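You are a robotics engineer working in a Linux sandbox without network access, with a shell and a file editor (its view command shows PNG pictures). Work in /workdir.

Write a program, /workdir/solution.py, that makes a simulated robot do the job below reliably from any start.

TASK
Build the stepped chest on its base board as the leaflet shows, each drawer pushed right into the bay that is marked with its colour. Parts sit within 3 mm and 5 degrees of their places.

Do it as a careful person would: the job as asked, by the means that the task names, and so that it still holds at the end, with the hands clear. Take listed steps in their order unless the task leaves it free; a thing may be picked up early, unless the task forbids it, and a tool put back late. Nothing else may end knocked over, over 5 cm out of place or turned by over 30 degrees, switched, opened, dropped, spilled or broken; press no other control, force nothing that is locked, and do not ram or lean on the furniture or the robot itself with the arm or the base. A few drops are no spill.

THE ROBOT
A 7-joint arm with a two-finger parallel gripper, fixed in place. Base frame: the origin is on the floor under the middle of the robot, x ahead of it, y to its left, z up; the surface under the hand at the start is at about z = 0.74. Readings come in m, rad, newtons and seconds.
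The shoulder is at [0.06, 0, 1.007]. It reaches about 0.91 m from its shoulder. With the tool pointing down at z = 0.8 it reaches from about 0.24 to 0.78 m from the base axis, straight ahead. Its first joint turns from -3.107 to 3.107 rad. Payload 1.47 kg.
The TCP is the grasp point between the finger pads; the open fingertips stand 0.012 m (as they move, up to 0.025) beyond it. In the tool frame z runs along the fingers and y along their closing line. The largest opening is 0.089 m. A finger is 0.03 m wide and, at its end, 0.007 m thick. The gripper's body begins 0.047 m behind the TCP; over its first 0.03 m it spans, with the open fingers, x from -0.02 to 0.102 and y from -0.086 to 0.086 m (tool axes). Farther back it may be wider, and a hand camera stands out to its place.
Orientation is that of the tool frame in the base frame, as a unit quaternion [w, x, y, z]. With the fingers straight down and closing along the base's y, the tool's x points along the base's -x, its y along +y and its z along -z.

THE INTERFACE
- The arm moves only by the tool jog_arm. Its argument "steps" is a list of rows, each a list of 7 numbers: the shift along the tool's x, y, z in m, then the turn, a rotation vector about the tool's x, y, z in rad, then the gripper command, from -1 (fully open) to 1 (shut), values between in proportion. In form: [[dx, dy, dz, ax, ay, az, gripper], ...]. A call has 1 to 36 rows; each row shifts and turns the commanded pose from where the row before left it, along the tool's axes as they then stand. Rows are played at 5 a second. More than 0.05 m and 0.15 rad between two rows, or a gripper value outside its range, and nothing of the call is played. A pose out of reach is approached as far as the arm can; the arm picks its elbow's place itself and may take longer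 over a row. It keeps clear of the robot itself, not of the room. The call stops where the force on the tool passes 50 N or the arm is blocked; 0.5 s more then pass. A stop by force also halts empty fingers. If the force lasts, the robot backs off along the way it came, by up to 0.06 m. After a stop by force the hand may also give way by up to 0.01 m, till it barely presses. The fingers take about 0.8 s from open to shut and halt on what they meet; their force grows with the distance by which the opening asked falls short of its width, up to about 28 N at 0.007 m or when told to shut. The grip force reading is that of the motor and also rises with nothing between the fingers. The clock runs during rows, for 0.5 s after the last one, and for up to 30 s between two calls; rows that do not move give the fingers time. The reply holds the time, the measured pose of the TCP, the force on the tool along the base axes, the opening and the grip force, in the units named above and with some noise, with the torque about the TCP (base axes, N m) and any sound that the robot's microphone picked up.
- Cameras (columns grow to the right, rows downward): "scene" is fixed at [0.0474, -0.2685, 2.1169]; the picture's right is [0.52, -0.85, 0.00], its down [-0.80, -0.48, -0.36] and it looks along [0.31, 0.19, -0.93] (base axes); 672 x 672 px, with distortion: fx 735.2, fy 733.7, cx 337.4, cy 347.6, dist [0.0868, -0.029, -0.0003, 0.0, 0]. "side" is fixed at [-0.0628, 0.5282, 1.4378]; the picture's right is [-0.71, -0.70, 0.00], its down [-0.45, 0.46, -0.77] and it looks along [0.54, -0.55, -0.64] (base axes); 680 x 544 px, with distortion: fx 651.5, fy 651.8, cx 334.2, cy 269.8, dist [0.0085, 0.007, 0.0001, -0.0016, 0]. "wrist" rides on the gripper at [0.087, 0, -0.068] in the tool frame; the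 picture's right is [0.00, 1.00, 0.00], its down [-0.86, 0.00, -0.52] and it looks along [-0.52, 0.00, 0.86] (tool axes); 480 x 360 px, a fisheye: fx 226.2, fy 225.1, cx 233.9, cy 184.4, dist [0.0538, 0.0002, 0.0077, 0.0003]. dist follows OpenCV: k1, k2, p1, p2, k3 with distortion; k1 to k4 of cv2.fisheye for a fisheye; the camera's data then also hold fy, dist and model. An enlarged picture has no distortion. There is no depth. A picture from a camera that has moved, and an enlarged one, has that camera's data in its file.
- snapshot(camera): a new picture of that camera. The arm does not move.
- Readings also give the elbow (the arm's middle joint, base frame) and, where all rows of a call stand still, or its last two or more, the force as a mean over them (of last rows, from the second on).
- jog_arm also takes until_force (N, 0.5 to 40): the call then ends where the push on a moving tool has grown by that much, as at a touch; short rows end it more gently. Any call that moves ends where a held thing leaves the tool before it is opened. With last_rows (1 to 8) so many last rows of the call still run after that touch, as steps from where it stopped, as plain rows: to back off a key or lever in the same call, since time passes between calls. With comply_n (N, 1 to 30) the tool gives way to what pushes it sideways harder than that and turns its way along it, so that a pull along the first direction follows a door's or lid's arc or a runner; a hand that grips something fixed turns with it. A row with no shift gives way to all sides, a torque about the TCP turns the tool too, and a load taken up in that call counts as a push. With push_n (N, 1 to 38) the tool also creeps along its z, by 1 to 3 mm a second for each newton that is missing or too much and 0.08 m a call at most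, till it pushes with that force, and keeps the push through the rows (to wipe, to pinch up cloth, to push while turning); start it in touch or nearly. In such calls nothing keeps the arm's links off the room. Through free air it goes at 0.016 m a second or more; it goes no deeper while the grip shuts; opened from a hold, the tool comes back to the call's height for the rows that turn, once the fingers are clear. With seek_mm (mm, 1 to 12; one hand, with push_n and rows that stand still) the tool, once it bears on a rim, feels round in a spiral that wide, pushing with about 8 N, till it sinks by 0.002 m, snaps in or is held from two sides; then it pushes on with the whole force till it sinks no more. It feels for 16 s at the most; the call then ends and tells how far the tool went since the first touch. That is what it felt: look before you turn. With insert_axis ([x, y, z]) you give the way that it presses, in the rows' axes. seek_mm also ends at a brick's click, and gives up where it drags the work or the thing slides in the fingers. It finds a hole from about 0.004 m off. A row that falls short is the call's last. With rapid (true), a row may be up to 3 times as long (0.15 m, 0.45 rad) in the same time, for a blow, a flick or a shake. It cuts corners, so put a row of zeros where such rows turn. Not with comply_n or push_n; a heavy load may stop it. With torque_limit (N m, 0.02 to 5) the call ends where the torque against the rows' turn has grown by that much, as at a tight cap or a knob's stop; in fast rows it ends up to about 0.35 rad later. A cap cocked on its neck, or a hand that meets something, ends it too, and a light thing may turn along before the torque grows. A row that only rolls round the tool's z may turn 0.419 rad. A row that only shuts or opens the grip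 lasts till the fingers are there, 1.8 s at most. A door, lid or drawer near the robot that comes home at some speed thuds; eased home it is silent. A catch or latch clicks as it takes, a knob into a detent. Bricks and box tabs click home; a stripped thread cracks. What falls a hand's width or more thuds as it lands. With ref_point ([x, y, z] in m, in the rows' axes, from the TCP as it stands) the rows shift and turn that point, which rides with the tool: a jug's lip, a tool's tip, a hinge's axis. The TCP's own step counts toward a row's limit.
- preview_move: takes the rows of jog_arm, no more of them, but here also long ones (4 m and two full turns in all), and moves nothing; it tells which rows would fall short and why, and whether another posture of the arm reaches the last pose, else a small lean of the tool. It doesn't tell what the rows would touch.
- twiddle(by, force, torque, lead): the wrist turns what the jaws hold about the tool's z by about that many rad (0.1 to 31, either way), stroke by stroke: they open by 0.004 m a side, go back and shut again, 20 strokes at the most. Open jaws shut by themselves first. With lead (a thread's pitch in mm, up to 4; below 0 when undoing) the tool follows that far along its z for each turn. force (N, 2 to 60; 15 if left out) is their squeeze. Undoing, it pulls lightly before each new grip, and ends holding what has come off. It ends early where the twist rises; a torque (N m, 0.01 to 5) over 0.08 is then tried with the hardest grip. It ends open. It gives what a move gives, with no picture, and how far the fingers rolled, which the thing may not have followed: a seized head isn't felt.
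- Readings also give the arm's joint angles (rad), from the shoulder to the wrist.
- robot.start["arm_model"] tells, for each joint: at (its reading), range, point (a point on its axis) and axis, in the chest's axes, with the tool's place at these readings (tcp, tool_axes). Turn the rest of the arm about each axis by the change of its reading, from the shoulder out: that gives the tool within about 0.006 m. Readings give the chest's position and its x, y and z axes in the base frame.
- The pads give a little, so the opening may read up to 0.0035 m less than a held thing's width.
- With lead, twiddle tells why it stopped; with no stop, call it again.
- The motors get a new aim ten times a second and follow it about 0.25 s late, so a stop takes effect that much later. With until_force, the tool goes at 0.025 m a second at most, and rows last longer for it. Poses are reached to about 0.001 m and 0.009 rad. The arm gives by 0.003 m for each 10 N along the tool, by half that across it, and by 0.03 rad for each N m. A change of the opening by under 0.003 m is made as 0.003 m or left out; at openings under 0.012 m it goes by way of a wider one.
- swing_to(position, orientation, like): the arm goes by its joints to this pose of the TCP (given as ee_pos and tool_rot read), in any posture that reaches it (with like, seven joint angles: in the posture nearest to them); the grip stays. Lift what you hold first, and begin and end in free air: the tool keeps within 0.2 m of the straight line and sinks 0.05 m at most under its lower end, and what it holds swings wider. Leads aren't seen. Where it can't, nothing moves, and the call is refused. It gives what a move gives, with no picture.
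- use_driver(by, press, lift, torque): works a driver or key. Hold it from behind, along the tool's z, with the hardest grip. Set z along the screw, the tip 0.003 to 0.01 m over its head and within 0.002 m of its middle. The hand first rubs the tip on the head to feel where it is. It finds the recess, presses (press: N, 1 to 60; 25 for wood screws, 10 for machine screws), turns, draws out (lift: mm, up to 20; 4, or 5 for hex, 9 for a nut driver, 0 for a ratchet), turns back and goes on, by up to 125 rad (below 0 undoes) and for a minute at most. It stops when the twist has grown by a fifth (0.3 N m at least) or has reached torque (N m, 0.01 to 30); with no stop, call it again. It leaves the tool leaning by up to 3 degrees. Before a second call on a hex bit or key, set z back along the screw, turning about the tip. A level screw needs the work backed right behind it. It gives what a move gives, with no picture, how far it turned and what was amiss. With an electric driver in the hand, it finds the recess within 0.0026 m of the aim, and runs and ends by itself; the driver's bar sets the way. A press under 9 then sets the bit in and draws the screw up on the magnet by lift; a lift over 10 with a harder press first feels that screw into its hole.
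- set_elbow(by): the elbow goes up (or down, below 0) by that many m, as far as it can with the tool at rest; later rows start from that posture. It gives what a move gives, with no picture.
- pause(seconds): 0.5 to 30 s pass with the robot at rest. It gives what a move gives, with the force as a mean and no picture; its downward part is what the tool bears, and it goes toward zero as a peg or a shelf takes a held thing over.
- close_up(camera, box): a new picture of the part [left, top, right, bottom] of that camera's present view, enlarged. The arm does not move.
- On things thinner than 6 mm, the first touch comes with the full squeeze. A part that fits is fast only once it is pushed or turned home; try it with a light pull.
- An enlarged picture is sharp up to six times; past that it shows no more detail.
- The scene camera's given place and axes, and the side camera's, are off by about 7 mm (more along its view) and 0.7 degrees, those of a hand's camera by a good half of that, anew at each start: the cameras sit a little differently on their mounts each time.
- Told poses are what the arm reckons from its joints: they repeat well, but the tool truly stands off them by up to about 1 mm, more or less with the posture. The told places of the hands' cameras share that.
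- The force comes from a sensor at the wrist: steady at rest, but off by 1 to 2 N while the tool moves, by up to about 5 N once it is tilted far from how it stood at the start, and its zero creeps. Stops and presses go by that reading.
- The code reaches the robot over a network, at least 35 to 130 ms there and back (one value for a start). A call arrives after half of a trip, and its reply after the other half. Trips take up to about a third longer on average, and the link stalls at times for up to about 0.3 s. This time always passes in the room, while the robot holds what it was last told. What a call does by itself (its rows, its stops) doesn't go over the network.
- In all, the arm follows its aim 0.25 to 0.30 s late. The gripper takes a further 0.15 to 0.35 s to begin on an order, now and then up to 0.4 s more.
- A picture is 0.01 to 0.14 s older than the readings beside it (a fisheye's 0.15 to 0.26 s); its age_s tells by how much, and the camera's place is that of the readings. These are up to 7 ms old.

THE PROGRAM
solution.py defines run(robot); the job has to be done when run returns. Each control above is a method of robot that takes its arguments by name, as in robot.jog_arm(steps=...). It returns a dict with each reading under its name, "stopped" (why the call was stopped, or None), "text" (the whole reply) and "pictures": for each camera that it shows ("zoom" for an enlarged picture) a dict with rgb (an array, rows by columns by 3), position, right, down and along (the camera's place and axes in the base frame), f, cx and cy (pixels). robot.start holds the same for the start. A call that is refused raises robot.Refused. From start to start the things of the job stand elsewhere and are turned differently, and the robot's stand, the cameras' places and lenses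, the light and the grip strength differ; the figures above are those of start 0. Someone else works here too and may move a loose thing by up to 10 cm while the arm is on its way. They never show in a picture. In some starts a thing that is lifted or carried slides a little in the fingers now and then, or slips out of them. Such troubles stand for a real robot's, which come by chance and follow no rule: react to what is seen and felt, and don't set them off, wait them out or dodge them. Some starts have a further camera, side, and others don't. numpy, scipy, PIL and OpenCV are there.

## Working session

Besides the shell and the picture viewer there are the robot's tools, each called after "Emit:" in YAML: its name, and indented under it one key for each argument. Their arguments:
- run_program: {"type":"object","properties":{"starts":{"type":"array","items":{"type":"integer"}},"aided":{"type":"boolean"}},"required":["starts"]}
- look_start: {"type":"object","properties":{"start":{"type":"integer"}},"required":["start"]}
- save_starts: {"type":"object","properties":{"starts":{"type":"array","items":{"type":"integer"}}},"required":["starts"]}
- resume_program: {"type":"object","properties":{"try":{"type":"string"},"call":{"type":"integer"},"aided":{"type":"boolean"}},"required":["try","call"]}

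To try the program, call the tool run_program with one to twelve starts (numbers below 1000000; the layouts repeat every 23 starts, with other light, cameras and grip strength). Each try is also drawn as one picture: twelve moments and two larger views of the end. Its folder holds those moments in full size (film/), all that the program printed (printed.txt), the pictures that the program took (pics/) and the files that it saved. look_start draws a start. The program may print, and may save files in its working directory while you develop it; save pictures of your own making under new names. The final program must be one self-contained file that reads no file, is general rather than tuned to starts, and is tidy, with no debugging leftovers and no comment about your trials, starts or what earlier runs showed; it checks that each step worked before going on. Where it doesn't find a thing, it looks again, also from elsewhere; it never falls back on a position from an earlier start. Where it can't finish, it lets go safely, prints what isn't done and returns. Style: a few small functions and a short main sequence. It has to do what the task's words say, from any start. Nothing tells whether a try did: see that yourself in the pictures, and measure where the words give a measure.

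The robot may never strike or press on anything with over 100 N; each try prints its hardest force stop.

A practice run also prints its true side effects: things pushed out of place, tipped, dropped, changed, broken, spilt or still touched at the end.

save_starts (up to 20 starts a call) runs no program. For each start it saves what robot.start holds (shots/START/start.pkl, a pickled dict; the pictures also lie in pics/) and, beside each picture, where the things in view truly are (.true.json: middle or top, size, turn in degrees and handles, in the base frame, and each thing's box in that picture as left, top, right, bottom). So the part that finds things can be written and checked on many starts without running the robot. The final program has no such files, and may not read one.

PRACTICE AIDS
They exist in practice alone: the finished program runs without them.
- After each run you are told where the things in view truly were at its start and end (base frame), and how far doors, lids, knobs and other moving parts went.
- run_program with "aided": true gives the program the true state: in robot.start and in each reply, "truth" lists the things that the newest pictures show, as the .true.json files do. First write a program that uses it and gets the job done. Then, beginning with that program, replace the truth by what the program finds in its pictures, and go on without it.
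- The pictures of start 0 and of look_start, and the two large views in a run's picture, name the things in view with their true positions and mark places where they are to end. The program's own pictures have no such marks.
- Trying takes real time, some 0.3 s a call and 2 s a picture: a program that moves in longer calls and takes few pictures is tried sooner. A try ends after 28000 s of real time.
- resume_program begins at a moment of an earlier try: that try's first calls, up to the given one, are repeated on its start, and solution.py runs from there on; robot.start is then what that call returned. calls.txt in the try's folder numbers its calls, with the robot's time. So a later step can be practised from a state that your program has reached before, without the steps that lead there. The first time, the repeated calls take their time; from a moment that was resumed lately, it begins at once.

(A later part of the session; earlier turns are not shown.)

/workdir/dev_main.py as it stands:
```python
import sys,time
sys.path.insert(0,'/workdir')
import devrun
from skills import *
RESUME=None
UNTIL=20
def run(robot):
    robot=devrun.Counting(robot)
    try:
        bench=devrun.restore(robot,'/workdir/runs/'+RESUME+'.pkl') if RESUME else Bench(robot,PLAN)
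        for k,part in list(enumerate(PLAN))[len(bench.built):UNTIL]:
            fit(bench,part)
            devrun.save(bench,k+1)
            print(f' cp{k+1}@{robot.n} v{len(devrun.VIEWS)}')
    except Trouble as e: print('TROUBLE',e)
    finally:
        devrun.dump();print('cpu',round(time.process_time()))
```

View /workdir/m0.png

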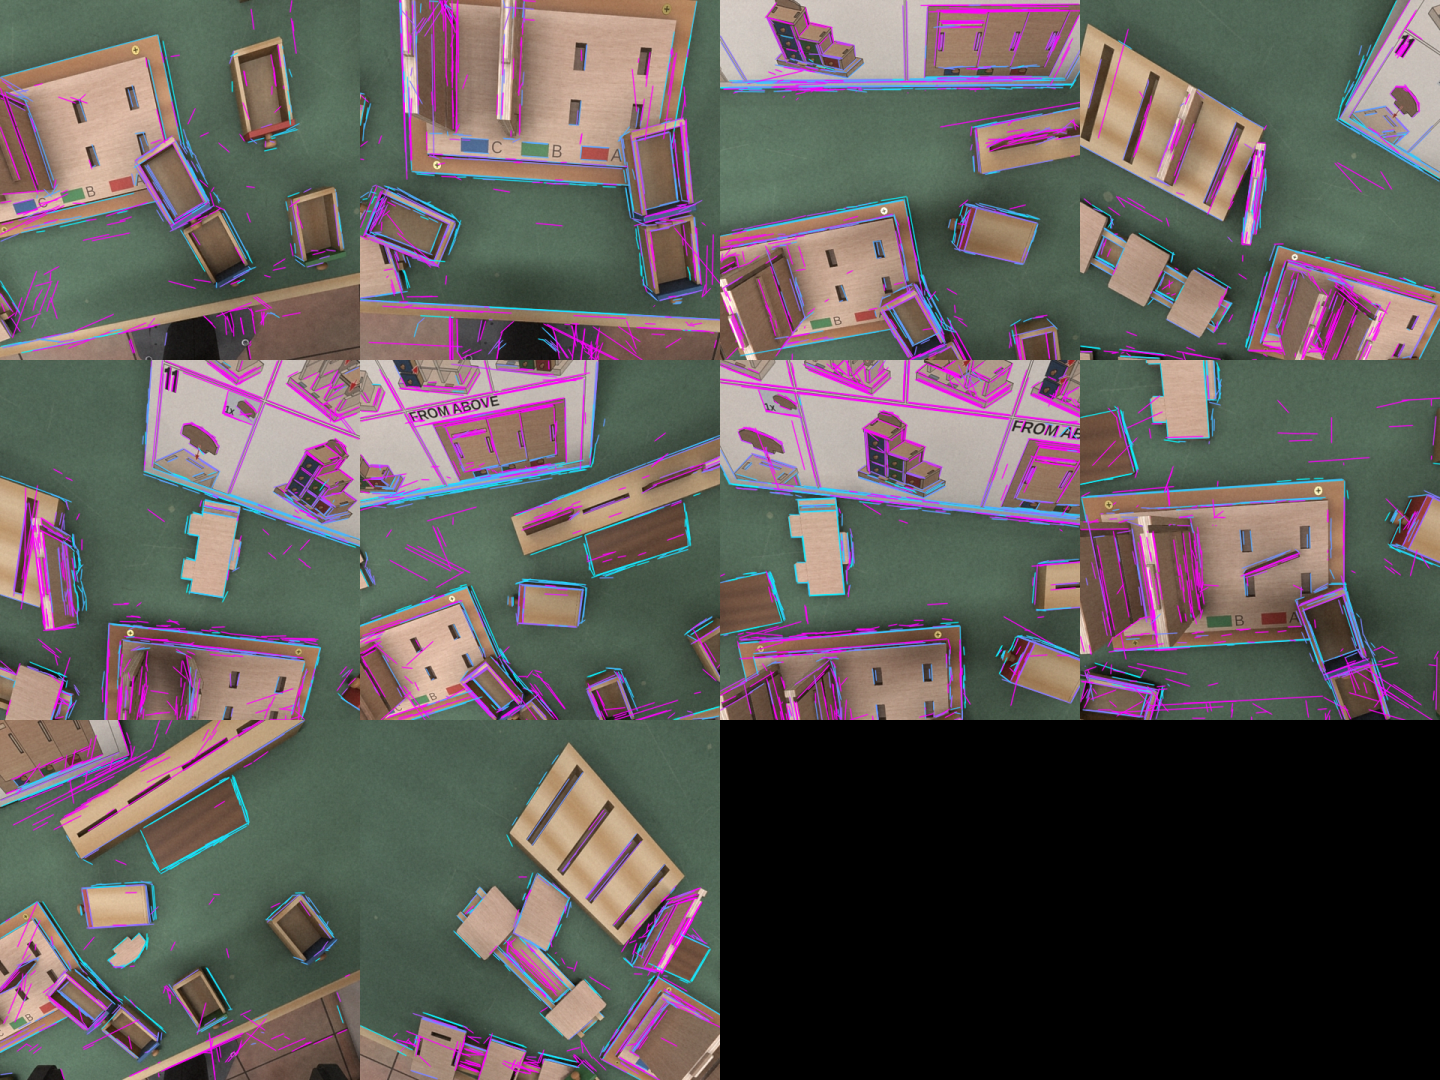

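```bash
cd /workdir; ls; wc -l core.py vision.py skills.py hunt.py devrun.py dev_main.py; cat core.py
```

```text
__pycache__
core.py
dev.py
dev_drop.py
dev_main.py
devrun.py
fake.py
fixedcam.py
g_base.py
g_rest.py
g_up.py
geo0.pkl
hunt.py
lg.py
m0.png
m1.png
meas.py
mont.py
old
p_base.pkl
p_up.pkl
pics
runs
shots
show.py
skills.py
solution.py
start0
t10.py
t11.py
t2.py
t3.py
t4.py
t5.py
t6.py
t7.py
t8.py
t9.py
t_surv.py
vision.py
  340 core.py
  329 vision.py
  437 skills.py
   88 hunt.py
   63 devrun.py
   17 dev_main.py
 1274 total
"""Builds the stepped chest with the hand camera: find, grip, measure in the hand, fit, check."""
import cv2
import numpy as np
from scipy.optimize import least_squares
from scipy.spatial.transform import Rotation

MM = 1e-3


class Trouble(Exception):
    """A step did not work."""


# ---------------------------------------------------------------- poses

def pose(position=(0, 0, 0), rotation=np.eye(3)):
    T = np.eye(4)
    T[:3, :3], T[:3, 3] = rotation, position
    return T


def shift(x=0, y=0, z=0):
    """A translation in millimetres."""
    return pose(np.array([x, y, z]) * MM)


def turn(x=0, y=0, z=0):
    """A rotation by a rotation vector in radians."""
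    return pose(rotation=Rotation.from_rotvec([x, y, z]).as_matrix())


def step_pose(step):
    return pose(step[:3]) @ turn(*step[3:6])


def step_between(A, B):
    """Shift and rotation vector that lead from A to B, in A's axes."""
    D = inv(A) @ B
    return np.r_[D[:3, 3], Rotation.from_matrix(D[:3, :3]).as_rotvec()]


def inv(T):
    return pose(-T[:3, :3].T @ T[:3, 3], T[:3, :3].T)


def apply(T, points):
    return np.asarray(points) @ T[:3, :3].T + T[:3, 3]


def heading(T, axis=0):
    return np.arctan2(T[1, axis], T[0, axis])


def hand(camera_side, lean=0.0):
    """Fingers down, the camera towards that azimuth, the wrist leaning towards the camera."""
    return turn(z=camera_side) @ turn(y=lean) @ turn(x=np.pi)


def tip_length(opening):
    """How far (mm) the fingertips stand beyond the TCP at this opening (mm)."""
    return np.sqrt(55 ** 2 - (opening / 2 - 8.94) ** 2) - 30


def finger_blocks(opening):
    """The fingers, their links and the gripper's body, in the tool frame."""
    tip, half = tip_length(opening), opening / 2
    blocks = [(-23, 23, -52, 52, -150, -46)]
    for side in (-1, 1):
        blocks += [(-16.5, 16.5, *sorted([side * (half - 0.7), side * (half + 8)]), tip - 43, tip + 1),
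                   (-9, 9, *sorted([side * half, side * (half + 13)]), tip - 43, tip - 7),
                   (-15, 15, *sorted([side * half, side * (half + 42)]), -70, tip - 43)]
    return np.array(blocks).reshape(-1, 3, 2) * MM


def hand_blocks(opening):
    """The whole hand: the fingers, the camera, the box on its other side and the wrist."""
    rest = [(20, 103, -25, 25, -110, -47), (-57, -20, -35, 35, -124, -84), (-48, 48, -48, 48, -330, -122)]
    return np.concatenate([finger_blocks(opening), np.reshape(rest, (-1, 3, 2)) * MM])


def box_corners(bounds):
    return np.array(np.meshgrid(*bounds)).reshape(3, -1).T


def boxes(solids):
    """Middles, axes and half sizes of all blocks in a list of (pose, blocks)."""
    listed = [(apply(T, blocks.mean(2)), np.tile(T[:3, :3].T, (len(blocks), 1, 1)), np.ptp(blocks, axis=2) / 2)
              for T, blocks in solids]
    return [np.concatenate(column) for column in zip(*listed)]


def gap(first, second, enough=20):
    """The least distance (mm, up to enough) between two sets of boxes, by separating axes; below 0 if they overlap."""
    (middle_a, axes_a, half_a), (middle_b, axes_b, half_b) = first, second
    span = (half_a[:, None] @ abs(axes_a)) + (half_b[:, None] @ abs(axes_b))[:, 0]
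    i, j = np.nonzero((abs(middle_a[:, None] - middle_b) - span < enough * MM).all(-1))
    a, b = axes_a[i], axes_b[j]
    crossed = np.cross(a[:, :, None], b[:, None]).reshape(-1, 9, 3) + 1e-9
    axes = np.concatenate([a, b, crossed / np.linalg.norm(crossed, axis=-1, keepdims=True)], 1)
    reach = abs(axes @ a.swapaxes(1, 2)) @ half_a[i, :, None] + abs(axes @ b.swapaxes(1, 2)) @ half_b[j, :, None]
    apart = (abs(axes @ (middle_a[i] - middle_b[j])[..., None]) - reach).max(1)
    return apart.min(initial=enough * MM) / MM


def sweep(A, B, corners, long_way=False):
    """Poses about 20 mm apart along straight lines through the corners, turning from A's attitude to B's on the way."""
    swing = (heading(B, 1) - heading(A, 1) + np.pi) % (2 * np.pi) - np.pi
    swing -= 2 * np.pi * np.sign(swing) * long_way
    tilt = step_between(turn(z=swing) @ A, B)[3:]
    along = np.r_[0, np.cumsum(np.linalg.norm(np.diff(corners, axis=0), axis=1) + 1e-6)]
    count = int(max(along[-1] / (20 * MM), abs(swing) / 0.15, np.linalg.norm(tilt) / 0.15)) + 1
    for share in np.arange(count + 1) / count:
        position = [np.interp(share * along[-1], along, values) for values in np.transpose(corners)]
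        yield pose(position) @ turn(z=share * swing) @ pose(rotation=A[:3, :3]) @ turn(*share * tilt)


# ---------------------------------------------------------------- the arm

class Arm:
    """Motion in base-frame poses on top of the robot's relative rows."""
    FULL = 88.8

    def __init__(self, robot):
        self.robot = robot
        self.model = robot.start["arm_model"]
        self.grip, self.holding = -1.0, False
        self.dice = np.random.default_rng(0)
        self.read(robot.start, moved_freely=False)

    def read(self, reply, moved_freely=True):
        self.reply = reply
        w, x, y, z = reply["tool_rot"]
        self.pose = pose(reply["ee_pos"], Rotation.from_quat([x, y, z, w]).as_matrix())
        self.opening = reply["grip_width"] / MM
        if moved_freely:
            lag = step_between(self.pose, self.aim)
            moved_freely = np.linalg.norm(lag[:3]) < 1.5 * MM and np.linalg.norm(lag[3:]) < 0.015
        if not moved_freely:
            self.aim = self.pose
        if self.holding and ("left the tool" in str(reply["stopped"]) or self.opening < self.holding - 3):
            self.holding = False
            raise Trouble("it slipped out of the fingers")

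    def forward(self, joints):
        m, T = self.model, np.eye(4)
        turns = Rotation.from_rotvec(np.array(m["axis"]) * (joints - m["at"])[:, None]).as_matrix()
        for R, point in zip(turns, np.array(m["point"])):
            T = T @ pose(point - R @ point, R)
        return pose(self.reply["chest position"]) @ T @ pose(m["tcp"], np.array(m["tool_axes"]).T)

    def posture(self, T):
        """Joint angles for T that keep clear of the joints' ends, or None if out of reach."""
        def cost(q):
            miss = step_between(self.forward(q), T)
            ends = np.maximum(0, [abs(q[6]) - 2.4, q[3] - 2.65, 0.7 - q[3], abs(q[1]) - 1.3])
            return np.r_[miss[:3] * 300, miss[3:] * 100, 2 * ends, 0.1 * q[2], 0.1 * q[4]]
        azimuth = np.arctan2(T[1, 3], T[0, 3] - 0.06)
        roll = (azimuth - heading(T) + np.pi) % (2 * np.pi) - np.pi
        low, high = np.array(self.model["range"]).T
        best = None
        for side in {np.sign(roll) or 1, 1, -1} if abs(roll) > 2.3 else (0,):
            wrist = 2.4 * side if side else roll
            seed = [azimuth - 0.7 * side, 0.2, 0.7 * side, 1.8, 0, 1.2, wrist]
            fit = least_squares(cost, seed, bounds=(low, high), max_nfev=40, ftol=1e-3)
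            if best is None or fit.cost < best.cost:
                best = fit
        reached = np.linalg.norm(best.fun[:6]) < 0.3 and best.x[3] > 0.62
        return best.x if reached else None

    def reaches(self, *poses):
        return all(self.posture(T) is not None for T in poses)

    def rows(self, targets, speed):
        """Rows along straight lines through the targets, speed mm to a row at most."""
        rows, at = [], self.aim
        for target in targets:
            start, step = at, step_between(at, target)
            count = int(max(np.linalg.norm(step[:3]) / MM / speed, np.linalg.norm(step[3:]) / 0.12)) + 1
            for k in range(1, count + 1):
                following = start @ step_pose(step * k / count)
                rows.append([*map(float, step_between(at, following)), self.grip])
                at = following
        return rows

    def move(self, *targets, speed=30, rest=1, **options):
        """Goes through the targets; returns why it stopped early, or None."""
        rows = self.rows(targets, speed) + [[0] * 6 + [self.grip]] * rest
        for first in range(0, len(rows), 36):
            for row in rows[first:first + 36]:
                self.aim = self.aim @ step_pose(row)
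            reply = self.robot.jog_arm(steps=rows[first:first + 36], **options)
            self.read(reply, moved_freely=not reply["stopped"])
            if reply["stopped"]:
                return reply["stopped"]
        return None

    def go(self, *targets, **options):
        """A move through free air that has to arrive."""
        stopped = self.move(*targets, **options)
        miss = step_between(self.pose, targets[-1])
        if stopped or np.linalg.norm(miss[:3]) > 4 * MM or np.linalg.norm(miss[3:]) > 0.04:
            raise Trouble(f"the arm did not arrive ({stopped or 'out of reach'})")

    def overhead(self, T):
        """The pose above T, clear of the bench and well within reach; above a low pose the hand hangs straight."""
        spoke = T[:2, 3] - [0.06, 0]
        spoke *= np.clip(np.linalg.norm(spoke), 0.33, 0.55) / np.linalg.norm(spoke)
        attitude = T if T[2, 3] > 1.02 else hand(heading(T, 1) + np.pi / 2)
        return pose([0.06 + spoke[0], spoke[1], max(T[2, 3], 1.07)], attitude[:3, :3])

    def travel(self, T):
        """Up, across the bench by the joints, and down to T."""
        like, above = self.posture(T), self.overhead(T)
        if like is None:
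            raise Trouble("a place is out of reach")
        if self.pose[2, 3] < 1.06:
            self.move(shift(z=25) @ self.aim, self.overhead(self.pose), rest=0)
        if self.pose[2, 3] < 1.02:
            raise Trouble("the arm cannot rise")
        if not self.swing(above, like):
            middle = pose([0.5, 0, 1.12]) @ hand(0)
            if not (self.swing(middle, self.posture(middle)) and self.swing(above, like)):
                raise Trouble("the arm found no way there")
        self.go(T, rest=2)

    def swing(self, T, like):
        x, y, z, w = Rotation.from_matrix(T[:3, :3]).as_quat()
        try:
            reply = self.robot.swing_to(position=T[:3, 3].tolist(), orientation=[w, x, y, z], like=like.tolist())
        except self.robot.Refused:
            return False
        self.read(reply, moved_freely=False)
        return True

    def can_follow(self, path):
        """Whether the arm gets through these poses from its present posture."""
        path = [self.aim, *path[:-1:len(path) // 30 + 1], path[-1]]
        rows = [[*map(float, step_between(A, B)), self.grip] for A, B in zip(path, path[1:])]
        try:
            text = self.robot.preview_move(steps=rows)["text"]
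        except self.robot.Refused as refusal:
            text = f"fall short {refusal}"
        return "fall short" not in text

    def settle(self, T, point, axis):
        """Brings a point of the tool to its place under T, finely so across the axis.
        The arm moves in small steps, so a slight turn about the point gives it other places to reach."""
        self.go(T, speed=15, rest=2)
        for attempt in range(14):
            miss, twist = apply(T, point) - apply(self.pose, point), step_between(self.pose, T)[3:]
            slack = 1 + attempt / 10
            if np.linalg.norm(twist) < 0.008 * slack:
                if np.linalg.norm(np.cross(miss, axis)) < 0.35 * MM * slack:
                    return
                twist = (twist + self.dice.uniform(-0.004, 0.004, 3)) * (attempt % 3 == 2)
            self.go(pose(miss) @ self.aim @ pose(point) @ turn(*twist) @ pose(-point), rest=2)

    def glide(self, offset, **options):
        """A straight move by this base-frame offset (mm)."""
        return self.move(shift(*offset) @ self.aim, **options)

    def set_opening(self, opening, wait=True):
        self.grip, self.holding = float(np.clip(1 - 2 * opening / self.FULL, -1, 1)), False
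        if wait:
            self.move(rest=4)


# ---------------------------------------------------------------- the hand camera

def camera_pose(picture):
    return pose(picture["position"], np.array([picture["right"], picture["down"], picture["along"]]).T)


class View:
    """An enlarged picture with the tool's pose at that moment."""

    def __init__(self, picture, eye):
        self.rgb, self.eye, self.opening = picture["rgb"], eye, eye.arm.opening
        self.f, self.centre = picture["f"], np.array([picture["cx"], picture["cy"]])
        self.told = camera_pose(picture)
        self.smooth = cv2.GaussianBlur(np.sqrt(self.rgb.astype(np.float32)), (0, 0), 0.7)

    @property
    def camera(self):
        return self.told @ self.eye.error

    @property
    def tool(self):
        return self.told @ inv(self.eye.mount)

    def pixels(self, points, camera=None):
        local = apply(inv(self.camera if camera is None else camera), points)
        return local[..., :2] / np.maximum(local[..., 2:], 1e-3) * self.f + self.centre

    def fingers(self):
        return self.tool, finger_blocks(self.opening)

    def clear(self):
        """1 where the fingers do not fill the picture."""
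        mask = np.ones(self.rgb.shape[:2], np.float32)
        for block in finger_blocks(self.opening):
            corners = self.pixels(apply(self.tool, box_corners(block)))
            cv2.fillConvexPoly(mask, cv2.convexHull(np.clip(corners, -5000, 5000).astype(np.int32)), 0)
        return mask

    def inside(self, pixels, margin=4):
        return ((pixels > margin) & (pixels < np.array(self.rgb.shape[1::-1]) - 1 - margin)).all(-1)


def sample(image, pixels):
    flat = pixels.reshape(len(pixels), -1, 2).astype(np.float32)
    values = cv2.remap(image, flat, None, cv2.INTER_LINEAR, borderMode=cv2.BORDER_REPLICATE)
    return values.reshape(pixels.shape[:-1] + image.shape[2:])


class Eye:
    """The hand camera, with the error of its told place once that is measured."""

    def __init__(self, arm):
        self.arm, self.lens = arm, arm.robot.start["pictures"]["wrist"]
        self.mount = inv(arm.pose) @ camera_pose(self.lens)
        self.error = np.eye(4)

    def look(self, points, margin=6):
        """An enlarged picture of these base-frame points."""
        local = apply(inv(self.arm.pose @ self.mount @ self.error), points)
        radius = np.hypot(local[:, 0], local[:, 1]) + 1e-9
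        angle = np.arctan2(radius, local[:, 2])
        angle *= 1 + sum(k * angle ** (2 * n + 2) for n, k in enumerate(self.lens["dist"]))
        pixels = local[:, :2] * (angle / radius)[:, None] * self.lens["f"] + [self.lens["cx"], self.lens["cy"]]
        size = np.array(self.lens["rgb"].shape[1::-1])
        low = np.clip(pixels.min(0) - margin, [40, 0], size - [80, 40])
        high = np.clip(pixels.max(0) + margin, low + 40, size - [40, 0])
        reply = self.arm.robot.close_up(camera="wrist", box=[*map(float, low), *map(float, high)])
        return View(reply["pictures"]["zoom"], self)

    def viewpoint(self, point, distance, orientation, angle=0.0):
        """The tool pose from which the point lies that far off, at that angle from the fingers' direction."""
        sight = np.array([-np.sin(angle), 0, np.cos(angle)]) * distance
        return pose(point) @ orientation @ pose(-sight - self.mount[:3, 3])
```

```bash
cd /workdir; cat vision.py
```

```text
from core import *


# ---------------------------------------------------------------- shapes (mm; x right, y to the back, z up)

def ring(x0, x1, y0, y1, z):
    corners = [(x0, y0, z), (x1, y0, z), (x1, y1, z), (x0, y1, z)]
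    return [(corners[k], corners[(k + 1) % 4]) for k in range(4)]


def posts(xs, ys, z0, z1):
    return [((x, y, z0), (x, y, z1)) for x in xs for y in ys]


def along_y(xs, y0, y1, zs):
    return [((x, y0, z), (x, y1, z)) for x in xs for z in zs]


def along_x(x0, x1, ys, zs):
    return [((x0, y, z), (x1, y, z)) for y in ys for z in zs]


class Shape:
    """Edges to fit, blocks that hide and obstruct, and the light and dark patches seen from above."""

    def __init__(self, edges, blocks, plan=(), plan_z=0, rest=0, half_turn=False):
        self.edges = np.array(edges, float).reshape(-1, 2, 3) * MM
        self.blocks = np.array(blocks, float).reshape(-1, 3, 2) * MM
        self.plan, self.plan_z, self.rest, self.half_turn = plan, plan_z, rest, half_turn
        self.size = self.blocks[..., 1].max(0) / MM
        self.corners = box_corners(np.c_[self.blocks[..., 0].min(0), self.blocks[..., 1].max(0)])


COLUMNS = (-85.5, -28.5, 28.5, 85.5)
BAYS = (-57, 0, 57)
FLOORS = (0, 44.3, 88.3)
ROOFS = (126, 82, 38)
BASE_HEIGHT = 18
MARKS = [(x - 18.9, x + 6.9, -62, -50.1) for x in BAYS]


def base_board():
    holes = [(x - 4.8, x + 4.8, y - 10.3, y + 10.3) for x in COLUMNS for y in (-22, 22)]
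    outline = (-107.9, 107.9, -65.9, 53.9)
    edges = [edge for box in holes + MARKS + [outline] for edge in ring(*box, 0)]
    return Shape(edges, [(*outline, -BASE_HEIGHT, 0)], [(*outline, 1)] + [(*box, -1) for box in holes + MARKS],
                 rest=BASE_HEIGHT)


def upright(height, sides, ledge):
    """sides: for each face with a panel groove (-1 left, 1 right) the heights of its shelf grooves."""
    edges = along_y((-4.3, 4.3), -45, 34, [height]) + along_x(-4.2, 4.2, (-45, 45), [height])
    edges += along_y((-4.3, 4.3), 40, 45, [height]) + posts((-4.3, 4.3), (-45, 45), 0, height)
    edges += along_x(-4.5, 4.5, [-45], [0])
    for side, grooves in sides.items():
        edges += along_y([1.7 * side], 35, 39.6, [height]) + along_x(1.7 * side, 4.2 * side, (35, 39.6), [height])
        edges += along_y([4.5 * side], -45, 34, [z + rise for z in grooves for rise in (0, 6.6)])
    edges += along_y([8.5], -35, 34, [height - 44]) * ledge
    blocks = [(-4.4, 4.4, -45, 45, 0, height), (-2.7, 2.7, -15, 15, height, height + 7.5)]
    blocks += [(-4.4, 4.4, y - 10, y + 10, -12, 0) for y in (-22, 22)]
    blocks += [(4.5, 8.5, -35, 34, height - 50, height - 44)] * ledge
    return Shape(edges, blocks, [(-4.3, 4.3, -45, 45, 1)], height, rest=18.3, half_turn=True)


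def back_panel(height, rest):
    edges = ring(-25.5, 25.5, -1.15, 1.15, height) + posts((-26.3, 26.3), (-2, 2), 2, height - 2)
    edges += along_y((-26.3, 26.3), -2, 2, [2]) + along_x(-26.3, 26.3, (-2, 2), [height - 2])
    blocks = [(-26.3, 26.3, -2, 2, 2, height - 2), (-25.9, 25.9, -1.5, 1.5, height - 3, height)]
    return Shape(edges, blocks, rest=rest, half_turn=True)


def crest_strip():
    outline = [(-30, 0), (-30, 12.5), (-19.5, 19.5), (-6.5, 22.5), (6.5, 22.5), (19.5, 19.5), (30, 12.5), (30, 0)]
    edges = [((a[0], y, a[1]), (b[0], y, b[1])) for a, b in zip(outline, outline[1:]) for y in (-2.8, 2.8)]
    edges += along_y((-30, 30), -3, 3, [12.5])
    return Shape(edges, [(-30, 30, -3, 3, 0, 12.5), (-19.5, 19.5, -3, 3, 0, 19.5), (-6.5, 6.5, -3, 3, 0, 22.5),
                         (-15, 15, -3, 3, -7.5, 0)],
                 rest=22.5, half_turn=True)


def top_board(half, slots):
    outline = (-half, half, -46.9, 46.9)
    edges = [edge for box in [outline] + slots for edge in ring(*box, 8)] + ring(*outline, 0)
    return Shape(edges, [(*outline, 0, 8)], [(*outline, 1)] + [(*box, -1) for box in slots], 8, rest=20.3)


def shelf_board():
    edges = along_y((-26.4, 26.4), -35.5, 35.5, (6, 0)) + along_x(-25, 25, (-39.5, 39.5), (4.8, 1.2))
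    blocks = [(-26.4, 26.4, -35.5, 35.5, 0, 6), (-25.2, 25.2, -39.5, 39.5, 1.2, 4.8)]
    return Shape(edges, blocks, [(-26.4, 26.4, -39, 39, 1)], 6, rest=20.4, half_turn=True)


def drawer_box():
    edges = ring(-23.2, 23.2, 0, 6, 37) + along_y((-23.2, 23.2, -19.3, 19.3), 7, 72, [32])
    edges += along_x(-19, 19, [73], [32]) + along_x(-20, 20, [77.5], [31]) + posts((-23.2, 23.2), [0], 0, 37)
    edges += along_y((-23.2, 23.2), 7, 72, [0]) + along_x(-23.2, 23.2, [0], [0])
    blocks = [(-23.2, 23.2, 0, 6, 0, 37), (-23.2, 23.2, 6, 77.5, 0, 31), (-6.5, 6.5, -14, 0, 12, 25)]
    return Shape(edges, blocks, [(-23.2, 23.2, 6, 77.5, 1), (-19.3, 19.3, 6, 73, -1)], 32)


def rack_block(half_length, half_depth, height):
    outline = (-half_length, half_length, -half_depth, half_depth)
    edges = ring(*outline, height) + ring(*outline, 0)
    return Shape(edges, [(*outline, 0, height)], [(*outline, 1)], height, half_turn=True)


BASE = base_board()
UPRIGHTS = {"tall end upright": upright(126, {1: (38, 82)}, False),
            "tall inner upright": upright(126, {-1: (38, 82), 1: (38,)}, True),
            "medium upright": upright(82, {-1: (38,), 1: ()}, True), "short upright": upright(38, {-1: ()}, False)}
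PANELS = {"tall back panel": back_panel(125.5, 3.7), "medium back panel": back_panel(81.5, 5.7),
          "short back panel": back_panel(37.5, 15.7)}
CREST = crest_strip()
NARROW_TOP = top_board(28.9, [(20, 25.9, -15.5, 15.5)])
WIDE_TOP = top_board(34.4, [(25.5, 31.4, -15.4, 15.4), (-31.4, -25.5, -15.4, 15.4), (-15.3, 15.3, 24.7, 31.3)])
SHELF = shelf_board()
DRAWER = drawer_box()
UPRIGHT_RACK = rack_block(100, 54, 24)
PANEL_RACK = rack_block(143, 21, 28)
TABLE = Shape([], [(-900, 900, -900, 900, -100, 0)])
UNDERLAY = Shape([], [(-126, 126, -83, 71, -BASE_HEIGHT, -10)])
LEAFLET = Shape([], [(-300, 200, 62, 300, 0, 300)])


# ---------------------------------------------------------------- finding and fitting

def search(views, shape, floor, centre, extent, count=1, grain=1.5 * MM):
    """The best places, as (score, pose), where the shape's plan shows within extent of centre."""
    height = floor + (shape.rest + shape.plan_z) * MM
    corner = np.asarray(centre[:2]) - extent
    size = tuple(int(n) for n in 2 * np.asarray(extent) * np.ones(2) / grain)
    to_base = np.array([[grain, 0, corner[0]], [0, grain, corner[1]], [0, 0, height], [0, 0, 1]])
    field, weight = np.zeros(size[::-1] + (2,), np.float32), np.zeros(size[::-1], np.float32)
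    for view in views:
        lens = np.array([[view.f, 0, view.centre[0]], [0, view.f, view.centre[1]], [0, 0, 1]])
        warp = lens @ inv(view.camera)[:3] @ to_base
        flat, seen = (cv2.warpPerspective(image, warp, size, flags=cv2.INTER_LINEAR | cv2.WARP_INVERSE_MAP)
                      for image in (view.smooth[..., 0].copy(), view.clear()))
        seen = cv2.erode((seen > 0.99).astype(np.float32), np.ones((7, 7), np.uint8))
        slope = np.dstack(np.gradient(cv2.GaussianBlur(flat, (0, 0), 0.8)))[..., ::-1]
        field += slope * (seen / np.sqrt((slope ** 2).sum(-1) + 0.3 ** 2))[..., None]
        weight += seen
    field /= np.maximum(weight, 1)[..., None]
    light = -(np.gradient(field[..., 0], axis=1) + np.gradient(field[..., 1], axis=0))
    reach = int(np.linalg.norm(shape.corners[:, :2], axis=1).max() / grain) + 3
    grid = np.dstack(np.meshgrid(*[np.arange(-reach, reach + 1) * grain / MM] * 2))
    rim = sum(2 * (x1 - x0 + y1 - y0) for x0, x1, y0, y1, _ in shape.plan) * MM / grain
    best, yaws = np.zeros_like(light), np.zeros_like(light)
    for yaw in np.arange(-np.pi, 0 if shape.half_turn else np.pi, 2.0 / reach):
        x, y = np.moveaxis(grid @ turn(z=yaw)[:2, :2], -1, 0)
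        mask = sum(sign * np.clip(np.minimum(x - x0, x1 - x) * MM / grain + 0.5, 0, 1)
                   * np.clip(np.minimum(y - y0, y1 - y) * MM / grain + 0.5, 0, 1) for x0, x1, y0, y1, sign in shape.plan)
        score = cv2.filter2D(light, -1, mask.astype(np.float32) / rim, borderType=cv2.BORDER_CONSTANT)
        yaws[score > best] = yaw
        best = np.maximum(best, score)
    found = []
    for _ in range(count):
        row, column = np.unravel_index(best.argmax(), best.shape)
        place = [*(corner + np.array([column, row]) * grain), floor + shape.rest * MM]
        found.append((float(best[row, column]), pose(place) @ turn(z=yaws[row, column])))
        cv2.circle(best, (int(column), int(row)), int(20 * MM / grain), 0, -1)
    return found


def hidden(points, camera, blockers):
    """Which base-frame points lie behind one of the (pose, blocks) as seen from the camera's place."""
    behind = np.zeros(len(points), bool)
    for T, blocks in blockers:
        start = apply(inv(T), points)[:, None]
        ray = apply(inv(T), camera) - start + 1e-9
        ray /= np.linalg.norm(ray, axis=-1, keepdims=True)
        low, high = (blocks[..., 0] + 0.45 * MM - start) / ray, (blocks[..., 1] - 0.45 * MM - start) / ray
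        enter, leave = np.minimum(low, high).max(-1), np.maximum(low, high).min(-1)
        behind |= ((leave > enter) & (leave > 0)).any(1)
    return behind


def edge_points(view, shape, T, blockers):
    """Points along the shape's visible edges, with their pixels, the edges' directions and their edges' point counts."""
    ends = view.pixels(apply(T, shape.edges))
    lengths = np.linalg.norm(ends[:, 1] - ends[:, 0], axis=1)
    counts = np.clip(lengths // 7 + (lengths > 5), 0, 60).astype(int)
    edge = np.repeat(np.arange(len(counts)), counts)
    share = np.concatenate([(np.arange(n) + 1) / (n + 1) for n in counts])[:, None]
    points = shape.edges[edge, 0] * (1 - share) + shape.edges[edge, 1] * share
    placed = apply(T, points)
    pixels = view.pixels(placed)
    run = view.pixels(placed + (shape.edges[edge, 1] - shape.edges[edge, 0]) @ T[:3, :3].T * 0.01) - pixels
    run /= np.linalg.norm(run, axis=1, keepdims=True) + 1e-9
    keep = view.inside(pixels) & ~hidden(placed, view.camera[:3, 3], [(T, shape.blocks), view.fingers(), *blockers])
    points, pixels, run, edge = points[keep], pixels[keep], run[keep], edge[keep]
    gap = pixels[:, None] - pixels
    across = abs(gap[..., 0] * run[:, 1] - gap[..., 1] * run[:, 0])
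    crowded = (across < 3) & ((gap ** 2).sum(-1) < 64) & (abs(run @ run.T) > 0.9) & (edge[:, None] > edge)
    keep = ~crowded.any(1)
    return points[keep], pixels[keep], run[keep], np.bincount(edge[keep], minlength=1)[edge[keep]]


def nearest_edge(view, pixels, run, reach):
    """Offset (px) to the clearest edge across each pixel, and that edge's strength."""
    normal = run[:, ::-1] * [-1, 1]
    across = np.arange(-np.ceil(reach.max()) - 1, np.ceil(reach.max()) + 1.1, 0.5)
    spots = (pixels[:, None, None] + normal[:, None, None] * across[:, None, None]
             + run[:, None, None] * np.arange(-3, 4)[:, None])
    profile = sample(view.smooth, spots).mean(2)
    slope = np.linalg.norm(profile[:, 2:] - profile[:, :-2], axis=-1)
    before, here, after, across = slope[:, :-2], slope[:, 1:-1], slope[:, 2:], across[2:-2]
    peaks = here * (here > before) * (here >= after) * (abs(across) <= reach[:, None])
    pick = np.arange(len(pixels)), (peaks * np.exp(-0.5 * (across / reach[:, None]) ** 2)).argmax(1)
    bend = np.minimum(before - 2 * here + after, -1e-6)[pick]
    return across[pick[1]] + np.clip(0.25 * (before - after)[pick] / bend, -0.5, 0.5), peaks[pick], normal


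def refine(views, shape, T, spread, reaches=(3, 2, 1.2, 0.7, 0.5, 0.5), blockers=(), pivot=(0, 0, 0)):
    """Fits the shape's edges to the pictures. spread: how far (mm, mrad) the pose may be off, about the pivot.
    Returns the pose and the share of its visible edges that the pictures bear out."""
    start, step, support = T @ pose(pivot), np.zeros(6), 0.0
    for reach in reaches:
        slopes, misses, strengths, counts = [], [], [], []
        for view in views:
            points, pixels, run, count = edge_points(view, shape, T, blockers)
            if len(points):
                to_camera = inv(view.camera) @ T
                scale = view.f / apply(to_camera, points)[:, 2] * MM
                offset, strength, normal = nearest_edge(view, pixels, run, np.maximum(reach * scale, 1.5))
                push = np.c_[normal, -(normal * (pixels - view.centre)).sum(1) / view.f] @ to_camera[:3, :3]
                slopes.append(np.c_[push, np.cross(points - pivot, push)])
                misses.append(offset / scale)
                strengths.append(strength)
                counts.append(count)
        if sum(map(len, misses)) < 12:
            return T, 0.0
        J, miss, strength, count = map(np.concatenate, (slopes, misses, strengths, counts))
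        change, stiffness = np.zeros(6), np.diag(1 / np.square(spread))
        worth = 1 / (0.25 ** 2 + count * 0.15 ** 2)
        for width in np.array([1, 0.5, 0.3, 0.3, 0.3]) * reach:
            left = miss - J @ change
            weight = worth * np.minimum(strength / 0.5, 1) ** 2 / (1 + (left / width) ** 2) ** 2
            change = np.linalg.solve((J.T * weight) @ J + stiffness, (J.T * weight) @ miss - stiffness @ step)
        step += change
        T = start @ step_pose(step * MM) @ inv(pose(pivot))
        support = float(np.average((strength > 0.15) & (abs(miss - J @ change) < 0.7 * reach), weights=worth))
    return T, support


FREE = (20, 20, 20, 50, 50, 100)
FLAT = (10, 10, 0.1, 0.5, 0.5, 100)


def find_base(arm, eye):
    """A first pose of the base board from high above, with the picture."""
    for y in (0, 0.25, -0.25):
        arm.travel(eye.viewpoint([0.52, y, 0.74], 0.47, hand(0, -0.42), 0.42))
        view = eye.look([[x, y + side, 0.74] for x in (0.3, 0.75) for side in (-0.27, 0, 0.27)], 0)
        T = search([view], BASE, 0.74, (0.52, y), 0.3)[0][1]
        T, support = refine([view], BASE, T, FREE, (6, 4, 3, 2, 1.2, 1.2))
        if support > 0.7:
            return T, view
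    raise Trouble("the base board was not found")


def calibrate(arm, eye):
    """Measures the camera's mounting error from several sides of the base board; returns the board's pose."""
    base, view = find_base(arm, eye)
    sights = [(view, view.pixels(apply(base, BASE.edges[:, 0])))]
    stands = [(-1.6, 0.2, 0.35, -110), (-1.6, -0.5, 0.6, 110), (0, -0.5, 0.45, -130), (0, -0.5, 0.45, 130),
              (0, 0.2, 0.3, 0), (1.6, -0.5, 0.6, -110), (1.6, 0.2, 0.35, 110)]
    for side, lean, angle, aside in stands:
        level = hand(heading(base) + np.pi / 2 + side, lean)
        arm.go(eye.viewpoint(base[:3, 3], 0.28, level, angle) @ shift(y=aside), rest=2)
        view = eye.look(apply(base, BASE.corners), 18)
        T = search([view], BASE, base[2, 3] - BASE_HEIGHT * MM, base[:2, 3], 0.16, grain=2 * MM)[0][1]
        T, support = refine([view], BASE, T, FREE, (6, 4, 3, 2, 1.2, 0.7, 0.5, 0.5))
        if support > 0.7:
            sights.append((view, view.pixels(apply(T, BASE.edges[:, 0]))))
    if len(sights) < 5:
        raise Trouble("the base board could not be measured")

    def level_base(x):
        return pose(base[:3, 3] + x[6:9] * MM) @ turn(z=heading(base) + x[9] * MM)

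    def misses(x):
        points = apply(level_base(x), BASE.edges[:, 0])
        return np.concatenate([(view.pixels(points, view.told @ step_pose(x[:6] * MM)) - seen).ravel() * 270 / view.f
                               for view, seen in sights])
    x = least_squares(misses, np.zeros(10), loss="soft_l1", f_scale=0.3).x
    eye.error = step_pose(x[:6] * MM)
    return level_base(x)


def survey(arm, eye, base, offset=0.0):
    """Pictures of the whole bench from three places high above it."""
    views, floor = [], base[2, 3] - BASE_HEIGHT * MM
    sides = np.array([0.32, 0, -0.32]) * (1 if arm.pose[1, 3] > base[1, 3] else -1)
    for y in base[1, 3] + sides + offset:
        x = base[0, 3] - 0.04
        arm.travel(eye.viewpoint([x, y, floor], 0.47, hand(0, -0.42), 0.42))
        for near, far in ((-0.2, 0.2), (0.08, 0.52)):
            views.append(eye.look([[x + a, y + b, floor] for a in (near, far) for b in (-0.25, 0, 0.25)], 0))
    return views


def colours(views, points):
    """For each view the shares of red, green and blue (per cent) at base-frame points; NaN where it does not show them."""
    shares = []
    for view in views:
        pixels = view.pixels(points)
        rgb = sample(view.smooth, pixels) ** 2
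        shown = view.inside(pixels) & (sample(view.clear(), pixels) > 0.99)
        shares.append(np.where(shown[..., None], 100 * rgb / (rgb.sum(-1, keepdims=True) + 1e-6), np.nan))
    return np.array(shares)


def colour_along(views, T, start, end):
    """The usual colour along a line given in T's axes (mm)."""
    shares = colours(views, apply(T, np.linspace(start, end, 9) * MM)).reshape(-1, 3)
    shares = shares[~np.isnan(shares[:, 0])]
    return np.median(shares, axis=0) if len(shares) else np.zeros(3)


def free_spots(views, base):
    """Points on the bench with bare mat all round them."""
    grid = np.dstack(np.meshgrid(np.arange(-500, 500, 5), np.arange(-250, 200, 5), -BASE_HEIGHT))
    points = apply(base, grid * MM)
    shares = colours(views, points)
    bare = (np.linalg.norm(shares - np.nanmedian(shares.reshape(-1, 3), axis=0), axis=-1) < 4).any(0)
    bare = cv2.morphologyEx(bare.astype(np.uint8), cv2.MORPH_CLOSE, np.ones((3, 3), np.uint8))
    room = cv2.distanceTransform(np.pad(bare, 1), cv2.DIST_L2, 5)[1:-1, 1:-1] * 5
    return list(points[::4, ::4][room[::4, ::4] > 55])
```

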